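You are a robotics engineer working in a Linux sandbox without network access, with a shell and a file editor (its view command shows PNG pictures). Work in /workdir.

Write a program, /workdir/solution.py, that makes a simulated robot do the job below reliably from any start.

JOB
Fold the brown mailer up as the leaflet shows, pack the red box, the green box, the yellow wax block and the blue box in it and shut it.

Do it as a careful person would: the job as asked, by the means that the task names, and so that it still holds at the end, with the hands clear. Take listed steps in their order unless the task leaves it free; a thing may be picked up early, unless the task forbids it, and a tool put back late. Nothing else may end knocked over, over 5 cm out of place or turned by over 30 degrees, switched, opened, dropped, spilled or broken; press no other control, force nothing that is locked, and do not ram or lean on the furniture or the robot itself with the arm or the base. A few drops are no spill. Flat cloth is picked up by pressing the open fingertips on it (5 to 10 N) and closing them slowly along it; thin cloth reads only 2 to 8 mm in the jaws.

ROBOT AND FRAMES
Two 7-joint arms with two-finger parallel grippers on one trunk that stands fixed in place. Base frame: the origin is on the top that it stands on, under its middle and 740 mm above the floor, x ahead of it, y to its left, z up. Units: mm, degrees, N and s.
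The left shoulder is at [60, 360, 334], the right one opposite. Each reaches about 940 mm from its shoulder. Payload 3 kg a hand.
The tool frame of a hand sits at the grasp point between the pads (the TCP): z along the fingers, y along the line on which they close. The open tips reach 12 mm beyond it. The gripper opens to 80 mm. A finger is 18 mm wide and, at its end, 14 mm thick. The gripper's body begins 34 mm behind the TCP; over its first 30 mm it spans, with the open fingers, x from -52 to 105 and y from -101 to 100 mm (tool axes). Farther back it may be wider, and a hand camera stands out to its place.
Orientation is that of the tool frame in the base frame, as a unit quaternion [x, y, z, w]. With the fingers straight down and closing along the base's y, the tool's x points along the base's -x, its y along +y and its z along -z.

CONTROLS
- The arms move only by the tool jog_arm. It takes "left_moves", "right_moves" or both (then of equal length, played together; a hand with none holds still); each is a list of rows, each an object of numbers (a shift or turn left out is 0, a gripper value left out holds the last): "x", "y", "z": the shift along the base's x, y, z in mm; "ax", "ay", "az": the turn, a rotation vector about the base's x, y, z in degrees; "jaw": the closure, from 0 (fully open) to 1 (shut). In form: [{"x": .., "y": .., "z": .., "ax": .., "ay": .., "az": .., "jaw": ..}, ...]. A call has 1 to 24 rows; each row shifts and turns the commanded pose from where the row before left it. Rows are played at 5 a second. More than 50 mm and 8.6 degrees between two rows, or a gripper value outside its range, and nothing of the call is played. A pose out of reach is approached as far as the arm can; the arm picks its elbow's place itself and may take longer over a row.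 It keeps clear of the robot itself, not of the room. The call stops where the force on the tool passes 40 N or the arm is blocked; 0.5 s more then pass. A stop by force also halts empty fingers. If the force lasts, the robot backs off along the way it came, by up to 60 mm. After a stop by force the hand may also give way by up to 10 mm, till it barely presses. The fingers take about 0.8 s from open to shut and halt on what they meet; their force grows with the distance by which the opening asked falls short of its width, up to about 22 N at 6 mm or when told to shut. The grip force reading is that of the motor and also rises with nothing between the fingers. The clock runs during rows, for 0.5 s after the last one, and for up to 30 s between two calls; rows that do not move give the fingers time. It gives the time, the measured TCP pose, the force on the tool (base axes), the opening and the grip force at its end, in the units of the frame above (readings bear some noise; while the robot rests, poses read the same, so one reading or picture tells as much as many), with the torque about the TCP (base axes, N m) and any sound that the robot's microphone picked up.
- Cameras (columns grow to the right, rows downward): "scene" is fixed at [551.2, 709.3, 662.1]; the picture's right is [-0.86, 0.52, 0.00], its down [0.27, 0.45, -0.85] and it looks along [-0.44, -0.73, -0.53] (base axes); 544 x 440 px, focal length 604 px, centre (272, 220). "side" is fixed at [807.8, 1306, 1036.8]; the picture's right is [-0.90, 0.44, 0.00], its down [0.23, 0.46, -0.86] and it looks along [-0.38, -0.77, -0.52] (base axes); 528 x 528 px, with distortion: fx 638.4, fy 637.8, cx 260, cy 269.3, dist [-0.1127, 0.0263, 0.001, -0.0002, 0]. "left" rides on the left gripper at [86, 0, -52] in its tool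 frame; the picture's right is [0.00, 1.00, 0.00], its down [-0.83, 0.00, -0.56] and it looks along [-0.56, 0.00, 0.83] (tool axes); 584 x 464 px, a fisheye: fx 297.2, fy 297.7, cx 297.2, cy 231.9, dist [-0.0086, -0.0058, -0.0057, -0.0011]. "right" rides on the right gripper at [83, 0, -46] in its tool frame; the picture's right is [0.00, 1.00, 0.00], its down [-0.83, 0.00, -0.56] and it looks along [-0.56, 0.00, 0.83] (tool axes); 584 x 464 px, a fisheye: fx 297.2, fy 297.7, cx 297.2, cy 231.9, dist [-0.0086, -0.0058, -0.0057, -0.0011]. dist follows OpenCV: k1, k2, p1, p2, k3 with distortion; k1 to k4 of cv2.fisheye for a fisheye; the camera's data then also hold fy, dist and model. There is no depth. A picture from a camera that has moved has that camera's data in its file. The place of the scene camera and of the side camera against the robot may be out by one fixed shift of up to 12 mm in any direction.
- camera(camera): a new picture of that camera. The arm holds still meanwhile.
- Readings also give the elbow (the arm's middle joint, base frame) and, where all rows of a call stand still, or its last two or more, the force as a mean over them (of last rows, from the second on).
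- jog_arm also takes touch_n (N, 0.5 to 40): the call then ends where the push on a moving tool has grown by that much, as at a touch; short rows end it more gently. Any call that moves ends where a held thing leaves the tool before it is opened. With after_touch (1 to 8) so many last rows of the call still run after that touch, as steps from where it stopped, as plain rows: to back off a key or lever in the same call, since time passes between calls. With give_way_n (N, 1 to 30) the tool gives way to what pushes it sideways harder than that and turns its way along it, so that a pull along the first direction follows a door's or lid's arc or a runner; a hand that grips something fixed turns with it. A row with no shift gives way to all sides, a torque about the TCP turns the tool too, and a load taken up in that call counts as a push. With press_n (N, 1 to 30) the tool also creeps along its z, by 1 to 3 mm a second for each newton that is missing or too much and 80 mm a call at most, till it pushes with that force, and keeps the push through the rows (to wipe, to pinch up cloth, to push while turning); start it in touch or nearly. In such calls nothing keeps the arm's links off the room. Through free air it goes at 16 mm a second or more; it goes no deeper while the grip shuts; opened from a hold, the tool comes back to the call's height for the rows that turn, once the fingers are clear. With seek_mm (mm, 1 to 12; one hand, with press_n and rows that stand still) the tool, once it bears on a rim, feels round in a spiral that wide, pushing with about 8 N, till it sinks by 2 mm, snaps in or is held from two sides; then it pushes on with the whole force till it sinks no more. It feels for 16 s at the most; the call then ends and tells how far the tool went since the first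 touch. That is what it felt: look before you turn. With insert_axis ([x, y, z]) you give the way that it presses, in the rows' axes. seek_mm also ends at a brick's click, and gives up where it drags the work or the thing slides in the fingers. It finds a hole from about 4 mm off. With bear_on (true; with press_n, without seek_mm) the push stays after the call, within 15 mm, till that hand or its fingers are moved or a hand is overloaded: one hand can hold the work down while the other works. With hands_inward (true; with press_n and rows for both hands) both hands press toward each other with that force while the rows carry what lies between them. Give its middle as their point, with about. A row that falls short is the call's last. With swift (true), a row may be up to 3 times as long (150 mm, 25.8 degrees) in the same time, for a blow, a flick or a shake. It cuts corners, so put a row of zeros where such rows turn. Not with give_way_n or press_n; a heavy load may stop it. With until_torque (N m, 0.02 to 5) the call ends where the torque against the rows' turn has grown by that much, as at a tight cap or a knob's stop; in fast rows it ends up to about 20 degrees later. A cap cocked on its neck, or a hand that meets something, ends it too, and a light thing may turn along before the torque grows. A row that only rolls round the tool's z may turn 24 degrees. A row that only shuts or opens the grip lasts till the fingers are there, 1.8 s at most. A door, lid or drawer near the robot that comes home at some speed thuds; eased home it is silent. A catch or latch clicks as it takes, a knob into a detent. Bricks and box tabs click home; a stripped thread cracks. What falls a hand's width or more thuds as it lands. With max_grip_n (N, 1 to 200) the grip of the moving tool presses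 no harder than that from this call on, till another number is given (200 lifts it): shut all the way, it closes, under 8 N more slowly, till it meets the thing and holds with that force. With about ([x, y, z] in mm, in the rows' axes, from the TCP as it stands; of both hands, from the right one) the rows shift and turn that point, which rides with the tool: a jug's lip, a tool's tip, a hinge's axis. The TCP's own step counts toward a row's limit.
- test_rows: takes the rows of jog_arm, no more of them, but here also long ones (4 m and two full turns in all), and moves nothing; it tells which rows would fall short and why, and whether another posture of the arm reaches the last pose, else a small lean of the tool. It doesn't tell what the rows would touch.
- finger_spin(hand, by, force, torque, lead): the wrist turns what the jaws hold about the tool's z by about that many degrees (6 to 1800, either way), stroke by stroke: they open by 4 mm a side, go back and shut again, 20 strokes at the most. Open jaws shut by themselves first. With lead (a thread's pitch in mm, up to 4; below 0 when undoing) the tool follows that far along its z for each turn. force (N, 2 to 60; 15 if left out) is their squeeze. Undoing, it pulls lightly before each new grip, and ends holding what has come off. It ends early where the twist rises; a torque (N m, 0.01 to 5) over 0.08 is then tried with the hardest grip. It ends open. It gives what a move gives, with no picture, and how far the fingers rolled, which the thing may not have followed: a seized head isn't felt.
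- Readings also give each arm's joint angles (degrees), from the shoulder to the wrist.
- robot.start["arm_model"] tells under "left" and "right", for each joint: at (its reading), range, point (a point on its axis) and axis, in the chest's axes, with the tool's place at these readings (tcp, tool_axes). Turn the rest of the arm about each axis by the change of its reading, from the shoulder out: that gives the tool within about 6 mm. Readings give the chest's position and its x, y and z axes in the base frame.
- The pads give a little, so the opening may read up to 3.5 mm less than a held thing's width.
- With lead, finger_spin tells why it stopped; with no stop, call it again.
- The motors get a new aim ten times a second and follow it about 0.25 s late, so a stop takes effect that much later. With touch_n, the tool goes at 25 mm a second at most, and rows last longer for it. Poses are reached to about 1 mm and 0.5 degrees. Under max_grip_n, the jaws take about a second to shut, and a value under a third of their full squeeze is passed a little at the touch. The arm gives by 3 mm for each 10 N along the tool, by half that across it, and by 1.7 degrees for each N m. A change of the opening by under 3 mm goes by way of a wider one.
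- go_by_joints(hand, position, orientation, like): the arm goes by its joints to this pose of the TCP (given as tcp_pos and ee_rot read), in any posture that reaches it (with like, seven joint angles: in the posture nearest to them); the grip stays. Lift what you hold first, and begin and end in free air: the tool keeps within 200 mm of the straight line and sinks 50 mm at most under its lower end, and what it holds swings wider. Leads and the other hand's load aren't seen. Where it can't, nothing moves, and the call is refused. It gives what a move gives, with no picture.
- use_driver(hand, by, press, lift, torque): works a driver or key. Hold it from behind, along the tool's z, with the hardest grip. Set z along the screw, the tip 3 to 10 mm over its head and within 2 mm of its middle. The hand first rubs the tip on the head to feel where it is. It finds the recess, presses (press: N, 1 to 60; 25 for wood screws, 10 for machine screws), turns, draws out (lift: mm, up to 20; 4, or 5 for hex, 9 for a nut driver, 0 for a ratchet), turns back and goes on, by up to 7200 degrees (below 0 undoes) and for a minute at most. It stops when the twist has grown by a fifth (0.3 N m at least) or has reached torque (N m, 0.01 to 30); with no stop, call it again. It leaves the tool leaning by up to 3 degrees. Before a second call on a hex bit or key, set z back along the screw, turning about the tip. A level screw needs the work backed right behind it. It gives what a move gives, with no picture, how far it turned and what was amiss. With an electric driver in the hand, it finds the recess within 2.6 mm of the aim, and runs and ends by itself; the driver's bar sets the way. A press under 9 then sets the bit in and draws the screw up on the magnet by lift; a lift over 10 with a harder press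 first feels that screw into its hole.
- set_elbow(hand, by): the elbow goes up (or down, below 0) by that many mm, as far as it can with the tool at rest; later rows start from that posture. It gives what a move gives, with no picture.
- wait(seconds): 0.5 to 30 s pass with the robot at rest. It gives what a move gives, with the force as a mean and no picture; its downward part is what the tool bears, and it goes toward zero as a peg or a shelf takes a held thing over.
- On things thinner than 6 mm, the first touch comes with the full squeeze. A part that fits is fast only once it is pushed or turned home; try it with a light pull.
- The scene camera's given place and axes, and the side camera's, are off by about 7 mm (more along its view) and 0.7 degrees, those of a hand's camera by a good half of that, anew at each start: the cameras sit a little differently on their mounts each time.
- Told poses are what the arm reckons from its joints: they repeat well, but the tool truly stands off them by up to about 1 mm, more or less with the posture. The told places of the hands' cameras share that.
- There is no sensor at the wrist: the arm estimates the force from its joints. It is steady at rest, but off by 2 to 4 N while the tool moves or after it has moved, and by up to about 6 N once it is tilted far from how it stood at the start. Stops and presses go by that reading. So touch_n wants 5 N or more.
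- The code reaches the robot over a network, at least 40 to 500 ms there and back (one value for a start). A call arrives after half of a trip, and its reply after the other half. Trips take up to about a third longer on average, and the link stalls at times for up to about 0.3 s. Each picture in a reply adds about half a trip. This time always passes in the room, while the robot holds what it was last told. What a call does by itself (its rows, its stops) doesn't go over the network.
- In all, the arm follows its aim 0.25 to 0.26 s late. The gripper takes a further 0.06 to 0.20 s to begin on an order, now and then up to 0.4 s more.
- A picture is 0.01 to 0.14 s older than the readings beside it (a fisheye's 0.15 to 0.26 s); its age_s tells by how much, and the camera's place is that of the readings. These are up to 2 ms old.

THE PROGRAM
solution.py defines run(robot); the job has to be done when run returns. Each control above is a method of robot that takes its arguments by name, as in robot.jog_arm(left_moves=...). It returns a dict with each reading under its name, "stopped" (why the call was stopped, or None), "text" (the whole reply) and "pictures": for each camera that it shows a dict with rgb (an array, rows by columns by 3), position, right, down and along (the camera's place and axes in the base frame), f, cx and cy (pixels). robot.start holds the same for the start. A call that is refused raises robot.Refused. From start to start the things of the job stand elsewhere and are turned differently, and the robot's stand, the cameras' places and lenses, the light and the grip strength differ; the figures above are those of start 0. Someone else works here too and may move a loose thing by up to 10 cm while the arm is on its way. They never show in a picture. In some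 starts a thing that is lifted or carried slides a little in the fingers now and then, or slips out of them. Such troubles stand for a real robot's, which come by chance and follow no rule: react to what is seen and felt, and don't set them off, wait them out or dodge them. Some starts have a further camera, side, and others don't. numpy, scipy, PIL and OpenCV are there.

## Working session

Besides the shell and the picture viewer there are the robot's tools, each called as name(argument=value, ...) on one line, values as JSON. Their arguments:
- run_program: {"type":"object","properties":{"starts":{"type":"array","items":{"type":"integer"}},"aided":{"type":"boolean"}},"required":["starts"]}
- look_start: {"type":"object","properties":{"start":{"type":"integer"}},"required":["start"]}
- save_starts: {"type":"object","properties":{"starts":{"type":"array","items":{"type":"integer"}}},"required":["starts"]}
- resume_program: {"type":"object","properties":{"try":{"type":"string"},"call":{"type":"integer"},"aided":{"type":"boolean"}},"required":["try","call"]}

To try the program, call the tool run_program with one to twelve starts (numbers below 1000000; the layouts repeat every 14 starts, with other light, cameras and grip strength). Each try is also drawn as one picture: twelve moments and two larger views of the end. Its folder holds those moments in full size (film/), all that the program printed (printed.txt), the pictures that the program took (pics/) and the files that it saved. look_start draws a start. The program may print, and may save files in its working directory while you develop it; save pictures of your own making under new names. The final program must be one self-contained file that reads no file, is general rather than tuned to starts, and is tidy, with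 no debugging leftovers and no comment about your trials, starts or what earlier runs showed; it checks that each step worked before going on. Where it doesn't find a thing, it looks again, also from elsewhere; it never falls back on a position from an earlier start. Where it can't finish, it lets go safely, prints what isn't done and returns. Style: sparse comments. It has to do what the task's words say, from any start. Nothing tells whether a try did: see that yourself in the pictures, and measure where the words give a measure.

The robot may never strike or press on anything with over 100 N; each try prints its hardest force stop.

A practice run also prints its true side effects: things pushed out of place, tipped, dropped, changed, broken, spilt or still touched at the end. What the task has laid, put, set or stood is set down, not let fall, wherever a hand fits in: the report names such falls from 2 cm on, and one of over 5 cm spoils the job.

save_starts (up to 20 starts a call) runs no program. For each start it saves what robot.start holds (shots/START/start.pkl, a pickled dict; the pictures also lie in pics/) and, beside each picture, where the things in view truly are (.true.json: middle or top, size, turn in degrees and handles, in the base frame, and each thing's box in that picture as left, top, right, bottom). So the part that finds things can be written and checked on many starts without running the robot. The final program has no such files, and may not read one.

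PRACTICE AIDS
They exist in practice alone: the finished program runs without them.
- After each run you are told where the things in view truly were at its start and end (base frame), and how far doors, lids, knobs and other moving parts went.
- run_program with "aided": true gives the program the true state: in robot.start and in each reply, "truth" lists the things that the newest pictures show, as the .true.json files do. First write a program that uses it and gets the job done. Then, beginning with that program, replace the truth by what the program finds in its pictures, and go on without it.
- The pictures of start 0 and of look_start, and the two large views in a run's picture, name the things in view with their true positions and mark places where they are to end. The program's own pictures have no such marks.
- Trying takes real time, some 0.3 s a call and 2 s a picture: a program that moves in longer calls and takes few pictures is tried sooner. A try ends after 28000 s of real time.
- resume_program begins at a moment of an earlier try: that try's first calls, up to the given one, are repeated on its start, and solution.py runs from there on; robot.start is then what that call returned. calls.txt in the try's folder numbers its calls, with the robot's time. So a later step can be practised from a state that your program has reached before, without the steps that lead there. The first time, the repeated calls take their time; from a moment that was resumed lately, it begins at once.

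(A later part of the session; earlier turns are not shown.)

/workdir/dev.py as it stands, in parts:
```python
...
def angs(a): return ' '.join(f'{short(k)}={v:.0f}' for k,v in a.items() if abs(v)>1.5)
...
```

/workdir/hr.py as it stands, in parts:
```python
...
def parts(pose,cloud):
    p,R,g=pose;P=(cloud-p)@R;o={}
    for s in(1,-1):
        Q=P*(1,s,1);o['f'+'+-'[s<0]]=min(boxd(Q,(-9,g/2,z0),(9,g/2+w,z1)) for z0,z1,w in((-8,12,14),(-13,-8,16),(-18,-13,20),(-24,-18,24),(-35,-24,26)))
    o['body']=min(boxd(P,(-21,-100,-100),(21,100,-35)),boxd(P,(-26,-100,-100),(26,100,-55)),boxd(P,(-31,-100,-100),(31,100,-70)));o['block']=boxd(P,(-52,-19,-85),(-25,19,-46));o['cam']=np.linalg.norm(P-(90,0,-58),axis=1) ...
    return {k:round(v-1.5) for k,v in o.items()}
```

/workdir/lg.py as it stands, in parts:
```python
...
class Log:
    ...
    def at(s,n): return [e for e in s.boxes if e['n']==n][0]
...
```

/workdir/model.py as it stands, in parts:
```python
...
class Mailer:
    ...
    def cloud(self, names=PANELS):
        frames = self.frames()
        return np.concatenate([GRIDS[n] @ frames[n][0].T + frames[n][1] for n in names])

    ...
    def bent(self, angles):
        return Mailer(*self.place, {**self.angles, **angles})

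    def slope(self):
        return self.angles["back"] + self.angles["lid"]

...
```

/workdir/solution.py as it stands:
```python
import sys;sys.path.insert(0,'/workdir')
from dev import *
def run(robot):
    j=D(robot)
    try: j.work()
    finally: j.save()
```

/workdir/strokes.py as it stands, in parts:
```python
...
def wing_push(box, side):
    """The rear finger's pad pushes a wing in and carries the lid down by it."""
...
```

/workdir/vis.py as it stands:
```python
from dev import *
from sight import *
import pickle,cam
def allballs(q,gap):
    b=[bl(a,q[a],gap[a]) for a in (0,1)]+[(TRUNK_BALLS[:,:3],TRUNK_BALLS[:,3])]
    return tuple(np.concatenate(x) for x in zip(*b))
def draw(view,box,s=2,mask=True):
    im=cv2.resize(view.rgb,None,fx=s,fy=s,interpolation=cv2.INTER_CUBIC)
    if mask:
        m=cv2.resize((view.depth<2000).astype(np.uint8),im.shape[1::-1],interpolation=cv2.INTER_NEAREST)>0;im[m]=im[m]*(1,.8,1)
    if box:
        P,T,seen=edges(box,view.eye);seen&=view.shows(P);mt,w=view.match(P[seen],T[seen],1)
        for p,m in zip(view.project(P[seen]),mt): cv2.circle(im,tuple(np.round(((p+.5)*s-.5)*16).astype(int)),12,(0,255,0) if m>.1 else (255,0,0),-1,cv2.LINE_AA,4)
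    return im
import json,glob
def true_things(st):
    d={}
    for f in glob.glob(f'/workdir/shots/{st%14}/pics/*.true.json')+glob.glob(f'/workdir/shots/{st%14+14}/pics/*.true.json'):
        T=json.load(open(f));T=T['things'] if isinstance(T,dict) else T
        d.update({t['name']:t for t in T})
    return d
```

```bash
cd /workdir && cat calls.py; python3 calls.py 070_start6 113 121
```

```text
# calls.py run first last : brief list of calls (canonical frame)
from dev import *
import sys
d=pickle.load(open(f'runs/{sys.argv[1]}/log.pkl','rb'));f=d['flip'];names=('right','left')[::int(f[1])]
for n,m,k,r in d['calls']:
    if int(sys.argv[2])<=n<=int(sys.argv[3]) and m!='camera':
        mv=[(('N' if a.startswith(names[0]) else 'F'),len(v),(np.sum([[w['x'],w['y'],w['z']] for w in v],0)*f).round(1).tolist()) for a,v in k.items() if a.endswith('_moves')]
        o={a:v for a,v in k.items() if not a.endswith('_moves') and a not in('orientation','like','position','insert_axis')}
        s=''
        for a in (sys.argv[4] if len(sys.argv)>4 else 'NF'):
            nm=names['NF'.index(a)];s+=f" | {a} {np.array(r[nm+'_tcp_pos'])*f} {np.array(r[nm+'_ft_force'])*f}"+(f" q{np.array(r[nm+'_joint angles']).round().astype(int)} g{r[nm+'_finger_gap']}" if '-q' in sys.argv else '')
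        print(' '.join(f"{n} {r['t']} {m[:4]} {mv or ''} {o or ''} {s} {'STOP' if r['stopped'] else ''}".split()))
113 234.2 jog_ [('N', 16, [-133.3, 148.0, 66.5])] | N [ 269.7 -142. 207.4] [ 0.2 -3.1 2. ] | F [210.5 -91.8 16.3] [ 1. 4.2 19.5]
114 240.0 wait {'seconds': 5} | N [ 269.9 -142.1 207.5] [ 0.1 -3. 2.8] | F [210.5 -91.9 16.3] [ 1.1 3.5 19.1]
116 245.8 jog_ [('N', 24, [53.2, -59.1, -118.2])] | N [ 327.8 -205.6 124.8] [ 1. -3.2 4.3] | F [210.6 -92.1 16.6] [2.2 0.6 2.8] STOP
117 248.0 jog_ [('F', 7, [0.0, 0.0, 0.0])] {'press_n': 18, 'bear_on': True} | N [ 327.7 -205.7 125. ] [ 1. -2.7 3.8] | F [210.6 -92.1 16.4] [ 1.3 5.6 17.4]
118 253.3 jog_ [('N', 22, [-57.0, 62.2, -88.0])] | N [ 272.2 -144.5 39.5] [ 4.6 -7.7 11.8] | F [210.6 -92.1 16.4] [ 1.1 5.4 17. ]
119 269.1 wait {'seconds': 15} | N [ 271.9 -144.3 39.4] [ 3.9 -6.9 11.2] | F [210.4 -92.1 16.4] [ 1.1 5.2 17.4]
121 273.7 jog_ [('N', 16, [103.9, -115.4, 224.4])] | N [ 374.6 -258.2 261.1] [-0.8 -2.4 1.3] | F [210.5 -92.3 16.4] [ 0.3 5. 17.2]
```

```bash
cd /workdir && python3 calls.py 070_start2 555 581
```

```text
555 920.6 go_b {'hand': 'left'} | N [ 333.9 -185.3 230.8] [-1.3 0.5 0.5] | F [284.1 128.6 230.8] [ 0.7 -1.1 -0.3]
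556 921.8 jog_ [('F', 2, [0.0, -0.0, 0.0])] | N [ 333.9 -185.3 230.8] [-1.2 0.3 0.1] | F [284.1 128.5 230.7] [ 0.8 -1.8 -0.1]
557 922.8 wait {'seconds': 0.5} | N [ 333.9 -185.3 230.8] [-1. 0.3 0.5] | F [284.1 128.5 230.7] [ 1.1 -1.3 0.1]
561 929.0 jog_ [('N', 24, [-84.6, 48.4, -87.6]), ('F', 24, [-65.1, -71.5, -87.6])] | N [ 250.4 -137.4 144.2] [-3. -2.3 4.6] | F [219. 56.8 144.6] [-0.6 -0.8 4.9]
562 931.2 jog_ [('N', 8, [-26.5, -5.9, -49.5]), ('F', 8, [-27.0, -2.6, -49.5])] | N [ 224. -143.3 107.2] [-1.9 0.2 2.8] | F [191.2 52.6 109. ] [-0.1 -0.6 0.4] STOP
563 932.5 jog_ [('F', 2, [0.0, 0.0, 0.0])] {'max_grip_n': 200} | N [ 224. -143.5 107.5] [-3. 1. 2.1] | F [191. 52.6 108.9] [-0.2 -0.9 -0.2]
564 933.9 jog_ [('F', 4, [0.0, 0.0, 110.0])] | N [ 224. -143.5 107.5] [-1.5 -0.2 1.3] | F [191. 53.3 219.2] [ 0.3 0.1 -0.4]
565 935.2 jog_ [('N', 2, [0.0, 0.0, 0.0])] {'max_grip_n': 200} | N [ 224. -143.5 107.1] [-2.4 0. 1.8] | F [191.2 53.1 218.8] [ 1.1 0. -0.1]
566 936.6 jog_ [('N', 4, [0.0, 0.0, 110.0])] | N [ 223.7 -143.3 217.4] [-1.1 -0.8 -1.2] | F [191.2 53. 218.8] [ 0.6 -1. 0. ]
567 939.0 go_b {'hand': 'right'} | N [ 339.9 -189.7 400.2] [ 1.3 0.1 -0.5] | F [191.2 53. 218.8] [2.5 0. 0.1]
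568 940.0 jog_ [('N', 1, [0.0, -0.0, 0.0])] | N [ 339.9 -189.7 400.2] [ 1.1 0.4 -1.3] | F [191.2 53.1 218.8] [2. 0.2 0.5]
569 942.9 go_b {'hand': 'left'} | N [ 339.9 -189.6 400.2] [ 0.8 -0.3 -0.6] | F [340.8 190.2 400.5] [ 2.2 -1. -1. ]
570 944.0 jog_ [('F', 1, [0.0, 0.0, 0.0])] | N [ 339.9 -189.7 400.2] [ 0.8 -0.7 -0.6] | F [340.8 190.2 400.4] [ 2.2 -0.8 -0.4]
571 945.1 wait {'seconds': 0.5} | N [ 339.9 -189.7 400.2] [ 1. -0.8 -0.6] | F [340.7 190.2 400.3] [ 2.4 -0.9 -0.1]
575 947.8 go_b {'hand': 'right'} | N [ 341.4 -396.2 326.9] [-0.4 0.6 -0.1] | F [340.8 190.1 400.4] [2. 0.4 1.4]
576 949.4 go_b {'hand': 'right'} | N [ 369.5 -519.7 300. ] [ 0. 1.1 -1.5] | F [340.8 190.1 400.4] [ 1. -0.2 -0.4]
577 950.6 jog_ [('N', 1, [0.0, -0.0, 0.0])] | N [ 369.5 -519.8 300. ] [ 0.2 -0.1 -0.8] | F [340.7 190.2 400.3] [ 1.1 0.2 -0.3]
578 952.2 go_b {'hand': 'left'} | N [ 369.6 -519.8 300. ] [ 0.2 -0.1 -0.3] | F [369.5 300.2 289.8] [ 1. -0.1 1. ]
579 953.1 jog_ [('F', 1, [0.0, 0.0, 0.0])] | N [ 369.5 -519.8 299.9] [ 0.2 -0.2 -0.2] | F [369.5 300. 289.8] [ 0.7 -0.5 0.6]
580 956.1 go_b {'hand': 'left'} | N [ 369.5 -519.9 300. ] [-0.8 -0.1 -0.8] | F [259.9 -65.6 151.1] [0.6 0. 3.9] STOP
581 956.8 jog_ [('N', 1, [0.0, 0.0, 0.0])] {'max_grip_n': 200} | N [ 369.4 -520. 300. ] [-0.7 0.4 -1.3] | F [259.9 -65.6 151.4] [-1.3 2.4 5.4]
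```

```bash
cd /workdir && cat lg.py hr.py; ls runs/070_start2 runs/070_start2/film; ls runs | tail -40 | tr '\n' ' '
```

```text
from dev import *
from vis import draw
class Log:
    def __init__(s,run):
        s.run=run;s.d=pickle.load(open(f'/workdir/runs/{run}/log.pkl','rb'));s.log=s.d['log'];s.mounts=s.d['mounts'];s.flip=s.d['flip'];s.cache={}
        s.boxes=[e for e in s.log if e['kind']=='box'];s.goods=[e for e in s.log if e['kind']=='good'];s.env()
    def env(s): Bench.leaflet,Bench.board,Bench.edge=s.d['bench'];Bench.board=(*Bench.board,320)[:3]
    def view(s,i):
        if i not in s.cache:
            if len(s.cache)>12: s.cache.clear()
            p=s.d['pics'][i];s.cache[i]=View({**p['pic'],'rgb':cv2.imdecode(p['png'],1)},s.mounts[p['arm']],allballs(p['q'],p['gap']))
        return s.cache[i]
    def views(s,e): return [s.view(i) for i in e['views']]
    def at(s,n): return [e for e in s.boxes if e['n']==n][0]
def out(name,ims,cols=2):
    h,w=max(a.shape[0] for a in ims),max(a.shape[1] for a in ims);S=np.zeros((h*((len(ims)+cols-1)//cols),w*cols,3),np.uint8)
    for i,a in enumerate(ims): S[i//cols*h:i//cols*h+a.shape[0],i%cols*w:i%cols*w+a.shape[1]]=a
    cv2.imwrite(f'/workdir/v/{name}.png',S[...,::-1])
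from dev import *
import strokes
H6=BALLS[BALL_LINK==6]
def handroom(path,cloud,step=6):
    out=[]
    for p,R,g in path[:1]+between(path[0],path[1:],step,5):
        c=p+H6[:,1:4]@R.T
        c=np.r_[c,p+np.outer(np.linspace(-147,-247,6),R[:,2])];r=np.r_[H6[:,4],[46]*6]
        out.append((gap_between(c,r,cloud,np.full(len(cloud),1.5)),(c[:,2]-r).min()))
    return np.array(out)
if __name__=='__main__':
  for name,tab in dict(old=EAR_BACK,
    new=[(-14, 54, 30, 28, 20, 0), (0, 49, 29, 28, 20, 0), (25, 48, 26, 24, 13, 0), (50, 48, 26, 17, 4, 0)]+EAR_BACK[4:],
    new2=[(-14, 54, 31, 24, 22, 0), (0, 49, 30, 24, 21, 0), (25, 48, 26, 20, 13, 0), (50, 48, 26, 15, 4, 0)]+EAR_BACK[4:],
    ).items():
    strokes.EAR_BACK=tab
    for back,lid in((65,-12),(70,-1),(76,-1),(80,0),(74,-22),(70,4)):
        b=Mailer(0,0,0,{'back':back,'lid':lid,'front':86})
        P=ear_path('back',1,back)
        r=handroom(P[:7],b.cloud(['lid',('wing',1),'tuck']))
        # finger against ear at entry
        p,R,g=P[2];E=(b.cloud([('back ear',1)])-p)@R;E=E[(np.abs(E[:,1])<16)&(E[:,2]<12)]
        print(name,back,lid,r.min(0),r[:,0].argmin(),len(r),'finger gap',(E[:,0]-10.5).min().round(1),'overlap',(12-E[:,2]).max().round(1))
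def boxd(P,lo,hi):
    d=np.maximum(vec(*lo)-P,P-vec(*hi));return (np.linalg.norm(np.maximum(d,0),axis=1)+np.minimum(d.max(1),0)).min()
def parts(pose,cloud):
    p,R,g=pose;P=(cloud-p)@R;o={}
    for s in(1,-1):
        Q=P*(1,s,1);o['f'+'+-'[s<0]]=min(boxd(Q,(-9,g/2,z0),(9,g/2+w,z1)) for z0,z1,w in((-8,12,14),(-13,-8,16),(-18,-13,20),(-24,-18,24),(-35,-24,26)))
    o['body']=min(boxd(P,(-21,-100,-100),(21,100,-35)),boxd(P,(-26,-100,-100),(26,100,-55)),boxd(P,(-31,-100,-100),(31,100,-70)));o['block']=boxd(P,(-52,-19,-85),(-25,19,-46));o['cam']=np.linalg.norm(P-(90,0,-58),axis=1).min()-20
    return {k:round(v-1.5) for k,v in o.items()}
runs/070_start2:
calls.txt
film
film.png
log.pkl
notes.txt
pics
printed.txt
solution.py

runs/070_start2/film:
00_0s.png
01_37s.png
02_82s.png
03_111s.png
04_157s.png
05_235s.png
06_304s.png
07_442s.png
08_546s.png
09_673s.png
10_918s.png
11_1007s.png
045_start0 046_start0 047_start0 048_start0 049_start0 050_start0 051_start0 052_start0 053_start0 054_start0 055_start0 056_start0 057_start0 058_start0 059_start0 060_start0 061_start15 061_start16 061_start18 061_start20 061_start25 061_start26 062_start0 062_start1 062_start11 062_start12 063_start0 064_start0 065_start0 066_start12 066_start2 066_start4 066_start6 067_start6 068_start6 069_start6 070_start12 070_start2 070_start4 070_start6 
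```

```bash
cd /workdir && ls runs/070_start2/pics | tail -40 | tr '\n' ' '; ls runs/057_start0 runs/057_start0/pics | tail -30 | tr '\n' ' '; git log --oneline 2>/dev/null | head; ls old* bak* 2>/dev/null; tail -40 runs/057_start0/notes.txt 2>/dev/null | cut -c1-200 || tail -40 runs/057_start0/printed.txt
```

```text
586_side.json 586_side.png 589_side.json 589_side.png 592_right.json 592_right.png 593_left.json 593_left.png 594_side.json 594_side.png 599_right.json 599_right.png 600_left.json 600_left.png 601_side.json 601_side.png 606_right.json 606_right.png 607_left.json 607_left.png 608_side.json 608_side.png 620_right.json 620_right.png 621_left.json 621_left.png 622_side.json 622_side.png 640_right.json 640_right.png 641_left.json 641_left.png 642_side.json 642_side.png 659_right.json 659_right.png 660_left.json 660_left.png 661_side.json 661_side.png 382_right.json 382_right.png 387_side.json 387_side.png 398_right.json 398_right.png 403_side.json 403_side.png 409_side.json 409_side.png 411_side.json 411_side.png 418_side.json 418_side.png 420_side.json 420_side.png 429_side.json 429_side.png 431_side.json 431_side.png 433_side.json 433_side.png 435_side.json 435_side.png 437_side.json 437_side.png 439_side.json 439_side.png 441_side.json 441_side.png 
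```

```bash
cd /workdir && tail -32 runs/057_start0/printed.txt | cut -c1-220; echo; tail -50 runs/060_start0/printed.txt | cut -c1-200
```

```text
#50 yellow wax block N t 609.4 [14.2  2.9 35.6] err [0. 0. 0.] F [ 0.1 -0.3  2.5] q [ 61  14   0 162   2   4  51] gap 34.5
#56 yellow wax block [229. -38. 278.]  front=86 back=85 lid=-14 fe+=90 be+=90 outer+=90 rim+=80 inner+=99 rim-=80 inner-=100
#61 blue box N t 622.5 [-222.8  -34.2  121. ] err [ 0.1 -0.1  0. ] F [ 0.2  0.3 -2.3] q [ 76  19   3 128  -2  33  -9] gap 29.6
  !posture off 62 [ 54.  -4.  10. 159.  28.  24.  25.] [58.2, -3.6, 5.5, 159.6, 26.9, 24.0, 25.7]
#65 blue box N t 629.9 [47.3  3.6 33.3] err [0. 0. 0.] F [0.7 0.5 1.2] q [ 56  13   1 166   0   1  48] gap 29.6
#71 blue box [229. -38. 278.]  front=86 back=85 lid=-14 fe+=90 be+=90 outer+=90 rim+=80 inner+=99 rim-=80
#77 twisted [232. -38. 278.]  back=85 lid=-7 tuck=52 be+=90 rim+=80 be-=90 rim-=80
#77  N t 649.2 [ -1.   68.2 219.2] err [-0.8  0.5  1.9] F [0.5 1.7 7.2] q [ 27 -21  31 162 -66  21  21] gap 2.8
#79 rest [232. -38. 278.]  back=85 lid=-11 tuck=27 be+=90 rim+=80 be-=90 rim-=80
#85 pushed [233. -37. 278.]  front=86 back=85 lid=-13 tuck=104 outer+=90 rim+=80 inner+=99 rim-=80 inner-=100
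#85  N t 669.8 [  1.1  -5.2 140.1] err [-0.3 -0.3  0.9] F [0.2 0.1 4. ] q [ 42 -10  21 166 -26  17 -11] gap 0.0
#87 rest [233. -37. 278.]  front=86 back=85 lid=-14 tuck=61 be+=90 rim+=80 inner+=99 rim-=80
#95 wings 4 [232. -37. 278.]  lid=-14 tuck=61 be+=90 outer+=90 rim+=80 inner+=99 be-=90 rim-=80
#95  N t 689.5 [138.4  98.8 152. ] err [-0.2 -0.1 -0.6] F [ 0.1 -0.4  0.3] q [ -36  -13   62  156   52   56 -110] gap 2.8
#95  F t 689.5 [-138.2   98.5  152.2] err [-0.5  0.1 -0.4] F [0.3 0.1 2.3] q [ 11 -12  27 163  63  41 -94] gap 2.8
#97 wings 7 [232. -36. 277.]  lid=-14 tuck=60 be+=90 outer+=90 rim+=80 inner+=99 be-=90 rim-=80 inner-=100 wing-=60
#97  N t 692.5 [115.7  62.7 164.3] err [-0.1 -0.6 -0.9] F [-0.1  0.   0.1] q [-17 -45  69 168  76  50 -49] gap 2.8
#97  F t 692.5 [-115.4   58.7  164.8] err [-0.2  0.4 -0.4] F [ 1.8 -0.5  2. ] q [ 10 -25  54 168  58  24  -9] gap 2.8
#99 wings 10 [229. -36. 277.]  lid=-14 tuck=60 be+=90 rim+=80 inner+=99 be-=90 outer-=90 rim-=80 inner-=100 wing-=98
#99  N t 696.0 [103.7  51.9 171.3] err [-0.1 -1.3 -0.6] F [ 1.8 -1.7 -1.7] q [ -23  -25   57  159   56   65 -103] gap 44.9
#99  F t 696.0 [-102.7   47.8  170.4] err [-1.1  1.6 -1.5] F [-1.1  5.2  0.9] q [ 18 -17  30 163  63  44 -82] gap 44.5
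#101 wings 13 [229. -36. 277.]  lid=17 tuck=61 outer+=90 rim+=80 inner+=99 be-=90 outer-=90 rim-=80 inner-=100 wing-=100
#101  N t 698.3 [104.8   6.2 151.8] err [ 0.8 -1.5  0.2] F [ 2.3 -1.4  2.8] q [ -16  -30   57  166   64   64 -105] gap 44.7
#101  F t 698.3 [-102.     2.1  150.9] err [-0.1  1.8 -0.7] F [1.7 2.4 4.1] q [ 24 -18  34 167  73  40 -84] gap 44.5
#103 wings 14 [229. -36. 277.]  tuck=61 fe+=90 outer+=90 rim+=80 inner+=99 fe-=90 outer-=90 rim-=80 inner-=99 wing-=100
#103  N t 699.8 [104.3 -12.  135.6] err [ 1.1 -0.7  0.3] F [2.5 0.2 2.2] q [ -15  -30   60  169   68   62 -107] gap 44.8
#103  F t 699.8 [-101.   -16.5  135.6] err [-0.   1.1  0.3] F [0.3 1.4 4.4] q [ 26 -15  36 168  79  36 -86] gap 44.4
#105 wings 16 [229. -36. 277.]  fe+=90 be+=90 outer+=90 rim+=80 inner+=99 fe-=90 outer-=90 rim-=80 inner-=99 wing-=97
#105  N t 702.1 [104.5 -33.7  90.9] err [ 0.6 -0.5 -0.1] F [ 0.5 -2.2  5.2] q [ -19  -18   69  171   75   49 -112] gap 44.7
#105  F t 702.1 [-100.2  -37.5   91.5] err [0.2 0.7 0.5] F [0.6 1.5 7.6] q [  28   -2   39  165   93   26 -100] gap 44.2
#107 rest [228. -35. 278.]  lid=23 tuck=60 outer+=90 rim+=80 inner+=99 fe-=90 outer-=90 rim-=80 inner-=99 wing-=80
FAILED the right arm finds no free way

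#1 start [228. -35. 278.]  lid=23 tuck=60 wing+=79 wing-=80
#8 tuck 1 [228. -35. 278.]  front=86 back=91 lid=23 tuck=61 wing+=79 wing-=80
#8  N t 716.3 [  0.   18.2 164.2] err [0.3 0.  0.1] F [2.  2.1 1.3] q [ 47   8   1 137  28  75 -68] gap 74.9
#11 tuck 2 [213. -37. 278.]  front=86 back=91 lid=23 tuck=94 wing+=79 wing-=80
#11  N t 718.6 [  0.6  12.  151.3] err [ 0.7 -0.4  1. ] F [2.8 3.9 1.3] q [ 50   0   4 148  26  57 -63] gap 74.4
#14 tuck 3 [193. -39. 278.]  front=86 back=91 lid=31 tuck=106 wing+=83 wing-=85
#14  N t 721.3 [  0.2   0.9 136.3] err [2.  0.9 4.4] F [1.8 2.3 9.6] q [ 54  -7  10 159  23  38 -53] gap 72.5
#17 tuck 4 [180. -41. 278.]  front=86 back=91 lid=47 tuck=121 wing+=88 wing-=88
#17  N t 723.1 [ -0.5  -9.9 117.2] err [0.8 0.4 1.3] F [ 3.4 -1.2  4.5] q [ 54  -8  19 168   7  20 -31] gap 58.4
#20 tuck 5 [170. -43. 278.]  front=86 back=91 lid=57 tuck=121 wing+=88 wing-=88
#20  N t 724.7 [ -0.2 -18.9 105.7] err [ 0.8 -0.3  2.5] F [ 3.1 -1.5  5.8] q [ 43  -7  32 170 -20  13  -4] gap 57.2
#23 tuck 6 [162. -44. 278.]  front=86 back=91 lid=68 tuck=118 wing+=88 wing-=88
#23  N t 726.9 [  0.2 -25.9  91.3] err [0.8 0.  1.2] F [1.7 0.  4.8] q [ 29  -3  44 168 -58  15  32] gap 57.8
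#26 tuck 7 [152. -45. 278.]  front=86 back=91 lid=74 tuck=99 wing+=88 wing-=89
#26  N t 728.6 [  0.3 -35.   93.6] err [0.7 0.2 1.1] F [1.4 2.  3.4] q [ 54  -5  28 171  10  13 -26] gap 79.8
#29 tuck 8 [143. -47. 277.]  front=86 back=91 lid=83 tuck=95 wing+=89 wing-=89
#29  N t 730.0 [  0.2 -37.6  84.2] err [ 0.6 -0.2  1.3] F [3.7 0.6 3.5] q [ 53  -2  30 171   6  10 -20] gap 80.0
#33 pressed [143. -47. 277.]  front=86 back=91 lid=91 tuck=89 wing+=89 wing-=89
#33  N t 743.8 [  0.4 -37.5  76.1] err [-0.1  0.3  0.3] F [0.7 0.7 3.4] q [ 52   0  29 171  -1   9 -16] gap 79.8
#37 shut [143. -47. 277.]  back=91 wing-=89
#39 shut [143. -47. 277.]  back=91 wing-=89
```

```bash
cd /workdir && cat > t.py <<'E'
from lg import *
from hr import parts
L=Log('070_start2');e=L.at(560);b=e['true'].put((0,0,0));print(angs(b.angles))
P=wing_push(b,1)
sl=[b.slope()]*5+list(np.linspace(b.slope(),146,6))
for (pose,s) in list(zip(P,sl))[4:]:
    c=b.bent({'lid':s-b.angles['back'],('wing',1):98})
    print(round(s),pose[0])
    for nm in (['lid'],['tuck'],[('wing',1)],[('rim',1),('outer',1),'front']): print('    ',nm[0],parts(pose,c.cloud(nm)))
print(P[10][1].round(2).tolist())
E
python3 t.py; grep -n "def wing" -A22 runs/057_start0/solution.py | head -60; ls *.py | tr '\n' ' '
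```

```text
front=86 back=86 lid=-4 tuck=60 fe+=90 be+=90 outer+=90 rim+=76 inner+=103 wing+=52 fe-=90 be-=90 outer-=90 rim-=80 inner-=100 wing-=53
82 [ 97.1  34.7 171.9]
     lid {'f+': 49, 'f-': 16, 'body': 10, 'block': 18, 'cam': 107}
     tuck {'f+': 19, 'f-': 21, 'body': 5, 'block': 10, 'cam': 98}
     ('wing', 1) {'f+': 9, 'f-': 1, 'body': 13, 'block': 26, 'cam': 97}
     ('rim', 1) {'f+': 99, 'f-': 78, 'body': 106, 'block': 138, 'cam': 144}
82 [ 97.1  34.7 167.9]
     lid {'f+': 47, 'f-': 16, 'body': 10, 'block': 14, 'cam': 107}
     tuck {'f+': 19, 'f-': 22, 'body': 6, 'block': 7, 'cam': 99}
     ('wing', 1) {'f+': 6, 'f-': 2, 'body': 11, 'block': 22, 'cam': 97}
     ('rim', 1) {'f+': 95, 'f-': 74, 'body': 103, 'block': 134, 'cam': 141}
95 [ 97.4  14.9 160.3]
     lid {'f+': 37, 'f-': 14, 'body': 7, 'block': 7, 'cam': 102}
     tuck {'f+': 13, 'f-': 22, 'body': 1, 'block': 10, 'cam': 96}
     ('wing', 1) {'f+': 8, 'f-': 1, 'body': 7, 'block': 14, 'cam': 97}
     ('rim', 1) {'f+': 88, 'f-': 66, 'body': 89, 'block': 125, 'cam': 134}
108 [ 98.   -2.8 148.3]
     lid {'f+': 28, 'f-': 13, 'body': 5, 'block': 6, 'cam': 98}
     tuck {'f+': 9, 'f-': 23, 'body': 3, 'block': 8, 'cam': 95}
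     ('wing', 1) {'f+': 8, 'f-': 1, 'body': 5, 'block': 11, 'cam': 96}
     ('rim', 1) {'f+': 75, 'f-': 55, 'body': 73, 'block': 114, 'cam': 125}
120 [ 98.6 -17.4 132.6]
     lid {'f+': 19, 'f-': 13, 'body': 3, 'block': 7, 'cam': 95}
     tuck {'f+': 5, 'f-': 25, 'body': 5, 'block': 9, 'cam': 95}
     ('wing', 1) {'f+': 9, 'f-': 0, 'body': 3, 'block': 11, 'cam': 95}
     ('rim', 1) {'f+': 59, 'f-': 40, 'body': 54, 'block': 99, 'cam': 113}
133 [ 99.3 -28.3 114.1]
     lid {'f+': 12, 'f-': 13, 'body': 0, 'block': 10, 'cam': 94}
     tuck {'f+': 3, 'f-': 30, 'body': 5, 'block': 12, 'cam': 96}
     ('wing', 1) {'f+': 10, 'f-': 0, 'body': 2, 'block': 13, 'cam': 94}
     ('rim', 1) {'f+': 41, 'f-': 22, 'body': 35, 'block': 81, 'cam': 101}
146 [ 99.9 -34.8  93.6]
     lid {'f+': 9, 'f-': 12, 'body': 4, 'block': 16, 'cam': 93}
     tuck {'f+': 5, 'f-': 36, 'body': 7, 'block': 17, 'cam': 98}
     ('wing', 1) {'f+': 7, 'f-': 1, 'body': 5, 'block': 17, 'cam': 93}
     ('rim', 1) {'f+': 20, 'f-': 2, 'body': 16, 'block': 62, 'cam': 91}
[[0.9, -0.13, -0.42], [-0.31, -0.86, -0.4], [-0.32, 0.49, -0.81]]
calls.py cam.py col.py core.py core_old2.py dev.py dev_old2.py ed.py hr.py job.py job_old1.py job_old2.py kin.py lg.py lib.py mock.py model.py mont.py opt.py s_all.py s_dev.py s_end.py s_fold.py sight.py solution.py st.py strokes.py t.py vis.py 
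```

View /workdir/runs/070_start2/film/10_918s.png

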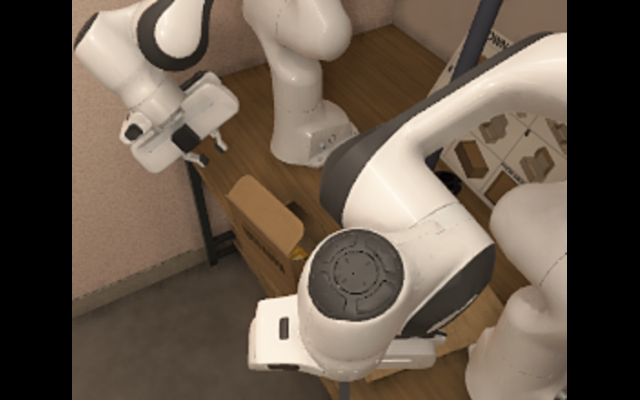

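```bash
cd /workdir && sed -n 20,125p core.py; cat runs/069_start6/solution.py; head -3 runs/069_start6/notes.txt | cut -c1-150; cat ed.py; cat mock.py; cat ma.sh
```

```text
def vec(*a):
    return np.array(a, float)


def unit(a):
    return a / (np.linalg.norm(a, axis=-1, keepdims=True) + 1e-12)


def sin(a):
    return np.sin(np.radians(a))


def cos(a):
    return np.cos(np.radians(a))


def wrap(a, period=360.0):
    return (a + period / 2) % period - period / 2


def turn(axis, angle):
    i, j = [(1, 2), (2, 0), (0, 1)][axis]
    R = np.zeros(np.shape(angle) + (3, 3))
    R[..., axis, axis] = 1
    R[..., i, i] = R[..., j, j] = cos(angle)
    R[..., j, i] = sin(angle)
    R[..., i, j] = -R[..., j, i]
    return R


def hand(heading, lean=0.0, toward=0.0):
    """Fingers down, camera toward `heading`, wrist leaning toward `toward`."""
    tilt = turn(2, toward) @ turn(1, lean) @ turn(2, -toward)
    return tilt @ turn(2, heading) @ np.diag([1.0, -1.0, -1.0])


def rotvec(R):
    return Rot.from_matrix(R).as_rotvec(degrees=True)


def mirrored(p, R):
    return p * FLIP, R * np.outer(FLIP, FLIP)


def blend(start, goal, f):
    (p, R, g), (p1, R1, g1) = start, goal
    return p + f * (p1 - p), Rot.from_rotvec(f * rotvec(R1 @ R.T), degrees=True).as_matrix() @ R, g + f * (g1 - g)


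def between(start, path, step, angle):
    """Cuts a path of (position, rotation, opening) into short steps."""
    out = []
    for goal in path:
        (p, R, g), (p1, R1, g1) = start, goal
        n = max(1, int(np.ceil(max(np.linalg.norm(p1 - p) / step, np.linalg.norm(rotvec(R1 @ R.T)) / angle,
                                   abs(g1 - g) / 20) - 1e-6)))
        out += [blend(start, goal, (k + 1) / n) for k in range(n)]
        start = goal
    return out


# ---------------------------------------------------------------- arm model

SHOULDER = vec(60, -360, 334)
OFFSETS = np.array([[0, 0, 0], [0, 0, 0], [0, 0, 316], [82.5, 0, 0], [-82.5, 0, 384], [0, 0, 0],
                    [-88, 0, 207]])
LOW = vec(-164, -99, -164, 6, -164, -33, -209)
HIGH = vec(164, 99, 164, 174, 164, 179, 119)
CAPSULES = [
    (0, (0, 0, -200), (0, 0, -100), 72), (0, (0, -75, 0), (0, 75, 0), 64),
    (0, (0, 0, -130), (0, -70, 0), 60), (1, (0, 70, 0), (0, 0, 130), 57),
    (1, (0, 0, 130), (0, 0, 230), 57), (2, (0, 0, -80), (82, 55, 0), 55),
    (3, (0, -60, 0), (0, 60, 0), 52), (3, (0, -55, 0), (-82, 0, 80), 55),
    (3, (-82, 0, 80), (-82, 0, 170), 57), (4, (0, 30, -200), (0, 85, -120), 35),
    (4, (0, 85, -120), (0, 85, -20), 35), (4, (0, 0, 0), (0, 80, 0), 50),
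    (5, (0, 0, 0), (-88, 0, 0), 47), (5, (-88, 0, -40), (-88, 0, 60), 46),
    (6, (0, 0, -132), (0, -85, -132), 24), (6, (0, -80, -56), (0, 80, -56), 23),
    (6, (0, -72, -76), (0, 72, -76), 29), (6, (-34, 0, -60), (-34, 0, -74), 22),
    (6, (30, 0, -92), (80, 0, -70), 8), (6, (90, 0, -58), (90, 0, -58), 20)]
TRUNK = [((0, 0, 0), (0, 0, 45), 52), ((-85, 0, 110), (36, 0, 110), 32),
         ((0, 0, 110), (-160, 0, 1020), 19), ((-150, 0, 1050), (-150, 0, 1050), 90)]
TRUNK += [((60, y, z), (60, y, z), r) for y in (-360, 360) for z, r in ((20, 102), (70, 102), (120, 113))]


class Bench:
    """What bounds the work: the leaflet's foot (middle and facing), the side and end of the goods' board, the bench's edge."""
    leaflet, board, edge = (900.0, 0.0, 0.0), (70.0, 0.0, 320.0), None

    @classmethod
    def room(cls, c):
        x, y, z = np.moveaxis(c, -1, 0)
        walls = np.minimum.reduce([0.58 * z + 0.81 * (x + 230), 800 - np.abs(y), np.maximum(700 - z, 330 - np.abs(x - 100))])
        if cls.edge is None:
            return np.minimum.reduce([walls, 620 - x, np.maximum(z - 310, 200 - x)])
        depth, along, _ = np.moveaxis((c - vec(*cls.leaflet[:2], 0)) @ turn(2, cls.leaflet[2]), -1, 0)
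        leaflet = np.maximum.reduce([0.58 * z - 0.81 * depth - np.clip(z / 4 - 30, 0, 14), np.abs(along) - 215, z - 270])
        beside = np.maximum(cls.board[0] + cls.board[1] * x - y, x - cls.board[2])
        goods = np.minimum(np.maximum(beside, z - 12), np.maximum(beside + 20, z - 32))
        return np.minimum.reduce([walls, leaflet + 10 * (z < 5), goods, max(690, cls.leaflet[0] + 240) - x])


def beads(a, b, r):
    n = int(np.ceil(np.linalg.norm(np.subtract(b, a)) / (0.8 * r))) + 1
    return [(*c, r) for c in np.linspace(a, b, n)]
import sys;sys.path.insert(0,'/workdir')
from dev import *
def run(robot):
    j=D(robot);j.restore('066_start6',443);j.go_on(13)
== bending the wings 443
#452 t909 approach/bend_wings [235. -30. -80.]  front=86 back=86 lid=-2 tuck=-14 fe+=90 be+=90 outer+=90 rim+=76 inner+=103 wing+=3 fe-=90 be-=90 oute
#458 t916 approach/bend_wings [235. -30. -80.]  
def sub(f,a,b):
    s=open(f).read();assert s.count(a)==1,(f,s.count(a),a);open(f,'w').write(s.replace(a,b))
def block(f,a,b,new):
    s=open(f).read();assert s.count(a)==1,(f,s.count(a),a);i=s.index(a);j=s.index(b,i+1) if b else len(s);open(f,'w').write(s[:i]+new+s[j:])
"""kinematics-only stand-in for the robot (canonical frame): python3 mock.py LAYOUT [-v]"""
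from dev import *
import sys,core,strokes
bl=obstacle
VERB='-v' in sys.argv
class Mock:
    class Refused(Exception): pass
    def __init__(s,q=None):
        s.q=[np.array(a,float) for a in (q or ([9,13,4,110,-1,57,14],[5,3,1,122,0,55,6]))];s.g=[80,80];s.t=0;s.n=0;s.held=2.;s.start=s.r()
    def r(s,stop=None):
        d={'stopped':stop,'text':'click','t':round(s.t,1)}
        for a,n in enumerate(('right','left')):
            p,R=tool_pose(a,s.q[a]);d.update({n+'_tcp_pos':p,n+'_ee_rot':Rot.from_matrix(R).as_quat(),n+'_joint angles':s.q[a],n+'_finger_gap':max(s.g[a],s.held),n+'_ft_force':np.zeros(3)})
        return d
    def wait(s,seconds): s.t+=seconds;s.n+=1;return s.r()
    def go_by_joints(s,hand,position,orientation,like): s.q[hand=='left']=np.array(like);s.t+=3;s.n+=1;return s.r()
    def jog_arm(s,left_moves=None,right_moves=None,touch_n=None,**k):
        if left_moves and right_moves:
            for l,r in zip(left_moves,right_moves): s.jog_arm(left_moves=[l]);s.jog_arm(right_moves=[r]);s.n-=2;s.t-=1.8
            s.n+=1;return s.r()
        s.n+=1;s.t+=.8;a=int(left_moves is not None);rows=left_moves or right_moves;p,R=tool_pose(a,s.q[a]);low=99;sl=99
        assert len(rows)<=24
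        if touch_n: rows=rows[:len(rows)//2]
        for r in rows:
            assert np.linalg.norm([r['x'],r['y'],r['z']])<=50 and np.linalg.norm([r['ax'],r['ay'],r['az']])<=8.6
            p=p+vec(r['x'],r['y'],r['z']);R=Rot.from_rotvec([r['ax'],r['ay'],r['az']],degrees=True).as_matrix()@R
            q,ok=solve(a,p,R,s.q[a][None],20);s.q[a]=q[0];s.g[a]=80*(1-r['jaw']);s.t+=.2
            if not ok[0]: print('  MOCK unreachable',s.n,'NF'[a],p,q[0].round());break
            c=clearance(a,q,s.g[a],bl(1-a,s.q[1-a],s.g[1-a]))[0]
            if c<low: low=c;w=why(a,q[0],s.g[a],bl(1-a,s.q[1-a],s.g[1-a]))
            sl=min(sl,np.minimum(q-LOW,HIGH-q).min())
        if (low<3 or sl<1.) and not (p[1]>130 and w['leaf']<=low+1) and s.n>2: print('  MOCK tight',s.n,'NF'[a],round(low),round(sl),p,s.q[a].round(),{k:int(v) for k,v in w.items() if v<12})
        return s.r('as was asked' if touch_n else None)
class M(Job):
    def views(s,*arms): s.arms.wait(.5);return [None]
    def note_goods(s,views,names=GOODS):
        for n in names: s.goods[n]=Block(GOODS[n],s.box.at(0,0,13),0) if n in s.packed else true_block(true_things(s.L)[n],FLIP if s.L in(1,4,12) else np.ones(3))
    packed=set()
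    def check_held(s,name): s.packed.add(name)
    def drag(s,goal):
        super().drag(goal);s.box=s.box.put(s.box.place+(goal-s.box.place)*(.9,.9,0))
    def survey(s):
        s.arms.together([[(vec(*p[:2], 410), R, g), (vec(420, y, 410), R, g)] for (p, R, g), y in zip(s.arms.aim, (-220, 220))], speed=200);s.overview(340)
        s.box=Mailer(*PLACES[s.L]);setenv(s.L);s.note_goods([]);s.stand_by(NEAR)
    k=0
    def achieve(s,name,action,doubts):
        s.k+=1
        if f'-{s.k}' in sys.argv: sys.exit()
        t=time.time();print('==',name,s.arms.reading['t'],s.arms.robot.n);action()
        if time.time()-t>8: print('   took',round(time.time()-t))
_ap=Arms.approach
def _lap(s,arm,*paths,sweeping=False):
    k=_ap(s,arm,*paths,sweeping=sweeping);w=_p(arm,paths[k],s.balls(1-arm),None if sweeping else s.things,s.joints(arm))
    if w[0][0]<7: print('  plan','NF'[arm],k,paths[k][-1][0],round(w[0][0]))
    return k
Arms.approach=_lap
job.recognise=lambda guess,*a,**k:guess
def why(arm,q,gap,others=None):
    c,r,link=body(arm,q[None],gap);x,y,z=c[0].T;inner=link<=1
    return dict(trunk=gap_between(c[:,link>=2],r[link>=2],TRUNK_BALLS[:,:3],TRUNK_BALLS[:,3])[0].round(),self=gap_between(c[:,link>=4],r[link>=4],c[:,inner],r[inner])[0].round(),
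      other=gap_between(c,r+8*(link<6),*others)[0].round() if others else 99,leaf=(Bench.room(c[0])-r+5).min().round(),slack=np.minimum(q-LOW,HIGH-q).min().round())
_p=core.postures
def _lp(arm,path,others=None,things=None,hint=None):
    w=_p(arm,path,others,things,hint)
    if hint is None: return w
    if not w: print('  MOCK plan','NF'[arm],path[-1][0],"none") if VERB else 0;return w
    r,t=w[0];ws=[why(arm,q,path[-1][2],others) for q in t];m={k:(int(min(x[k] for x in ws)),int(np.argmin([x[k] for x in ws]))) for k in ws[0]}
    if VERB: print('  MOCK plan','NF'[arm],path[-1][0].round(),'room',round(r),t[0].round().astype(int),t[-1].round().astype(int),len(t),{k:v for k,v in m.items() if v[0]<(6 if k=='slack' else 20)})
    return w
core.postures=_lp
_r=core.route
def _lr(*a):
    t=time.time();w=_r(*a)
    if w is None or time.time()-t>3 or len(w)>3 or VERB and len(w)>1: print('  MOCK route',w and len(w),a[6:],round(time.time()-t,1),clearance(a[0],np.array([a[1],a[2]]),*a[3:6]))
    return w
core.route=_lr
_b=Station.best
def cardwhy(b):
    P=b.cloud();S=P[P[:,2]>6];o={'bench':Bench.room(P).min(),'com':Bench.edge-25-P[:,0].mean()}
    if len(S): o['feet']=gap_between(S,np.full(len(S),5),FEET[:,:3],FEET[:,3])
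    return {k:int(v) for k,v in o.items() if v<12}
def diag(s,place):
    print('  diag',place,[cardwhy(b.put(place)) for b in s.boxes]);box=s.boxes[0].put(place);things=cKDTree(box.cloud()) if len(s.boxes)==1 else None
    for scene in s.scenes:
        others=None
        for arm,path in scene:
            w=_p(arm,box.path(path),others,things)
            if not w: print('    ','NF'[arm],'none');continue
            r,t=w[0];ws=[why(arm,q,path[-1][2],others) for q in t];m={k:(int(min(x[k] for x in ws)),int(np.argmin([x[k] for x in ws]))) for k in ws[0]}
            print('    ','NF'[arm],'room',round(r),t[0].round().astype(int),t[-1].round().astype(int),len(t),{k:v for k,v in m.items() if v[0]<(6 if k=='slack' else 15)})
            others=bl(arm,t[-1],3)
def _lb(s,*a):
    if '-d' in sys.argv and s.room(a[0])<14: diag(s,a[0])
    t=time.time();r=_b(s,*a)
    if '-d' in sys.argv and r[1]<10: diag(s,r[0])
    print('  station',r[0],round(r[1],1),f'{time.time()-t:.0f}s');return r
Station.best=_lb
_w=Mailer.way
def _lw(s,goal,h):
    w=_w(s,goal,h);r=[round(s.put(p).room()) for p in w]
    if min(r)<6: print('  way',[(p.round().tolist(),x) for p,x in zip(w,r) if x<6])
    return w
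Mailer.way=_lw
if __name__=='__main__':
    j=M(Mock());j.L=int(sys.argv[1]);j.work();print(j.arms.reading['t'],j.arms.robot.n)
def from_state(run,n,box=None):
    L=pickle.load(open(f'/workdir/runs/{run}/log.pkl','rb'));d=pickle.loads(L['states'][max(k for k in L['states'] if k<=n)])
    r=[c[3] for c in L['calls'] if c[0]<=n and 'left_joint angles' in c[3]][-1]
    m=Mock([r[a+'_joint angles'] for a in d['names']]);m.g=[r[a+'_finger_gap'] for a in d['names']];m.start=m.r()
    j=M(m);j.L=int(run.split('start')[1])%14;j.box,j.goods=d['box'],d['goods'];Bench.leaflet,Bench.board,Bench.edge=d['bench'];Bench.board=(*Bench.board,320)[:3]
    if n in L['states']: j.grips=d['grips']
    else: j.box=[e['true'] for e in L['log'] if e['kind']=='box' and e['n']<=n][-1]
    return j
export OMP_NUM_THREADS=1; mkdir -p mk
echo ${@:-0 1 2 3 4 5 6 7 8 9 10 11 12 13} | tr ' ' '\n' | xargs -P2 -I{} sh -c 'python3 mock.py {} > mk/{}.txt 2>&1'
for L in ${@:-0 1 2 3 4 5 6 7 8 9 10 11 12 13}; do echo "--L$L"; python3 - <<EE
import re
o='';k=0
for l in open('mk/$L.txt'):
    if l.startswith('=='): k+=1
    elif l.startswith('  station'): o+=f' {k}:'+','.join(re.findall(r'-?\d+',l.split(']')[0]))+'/'+l.split(']')[1].split()[0]
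    elif 'took' not in l: o+=f'\n  {k} '+' '.join(l.split())[:150]+'\n'
print(o.replace('\n\n','\n').rstrip())
EE
done
```

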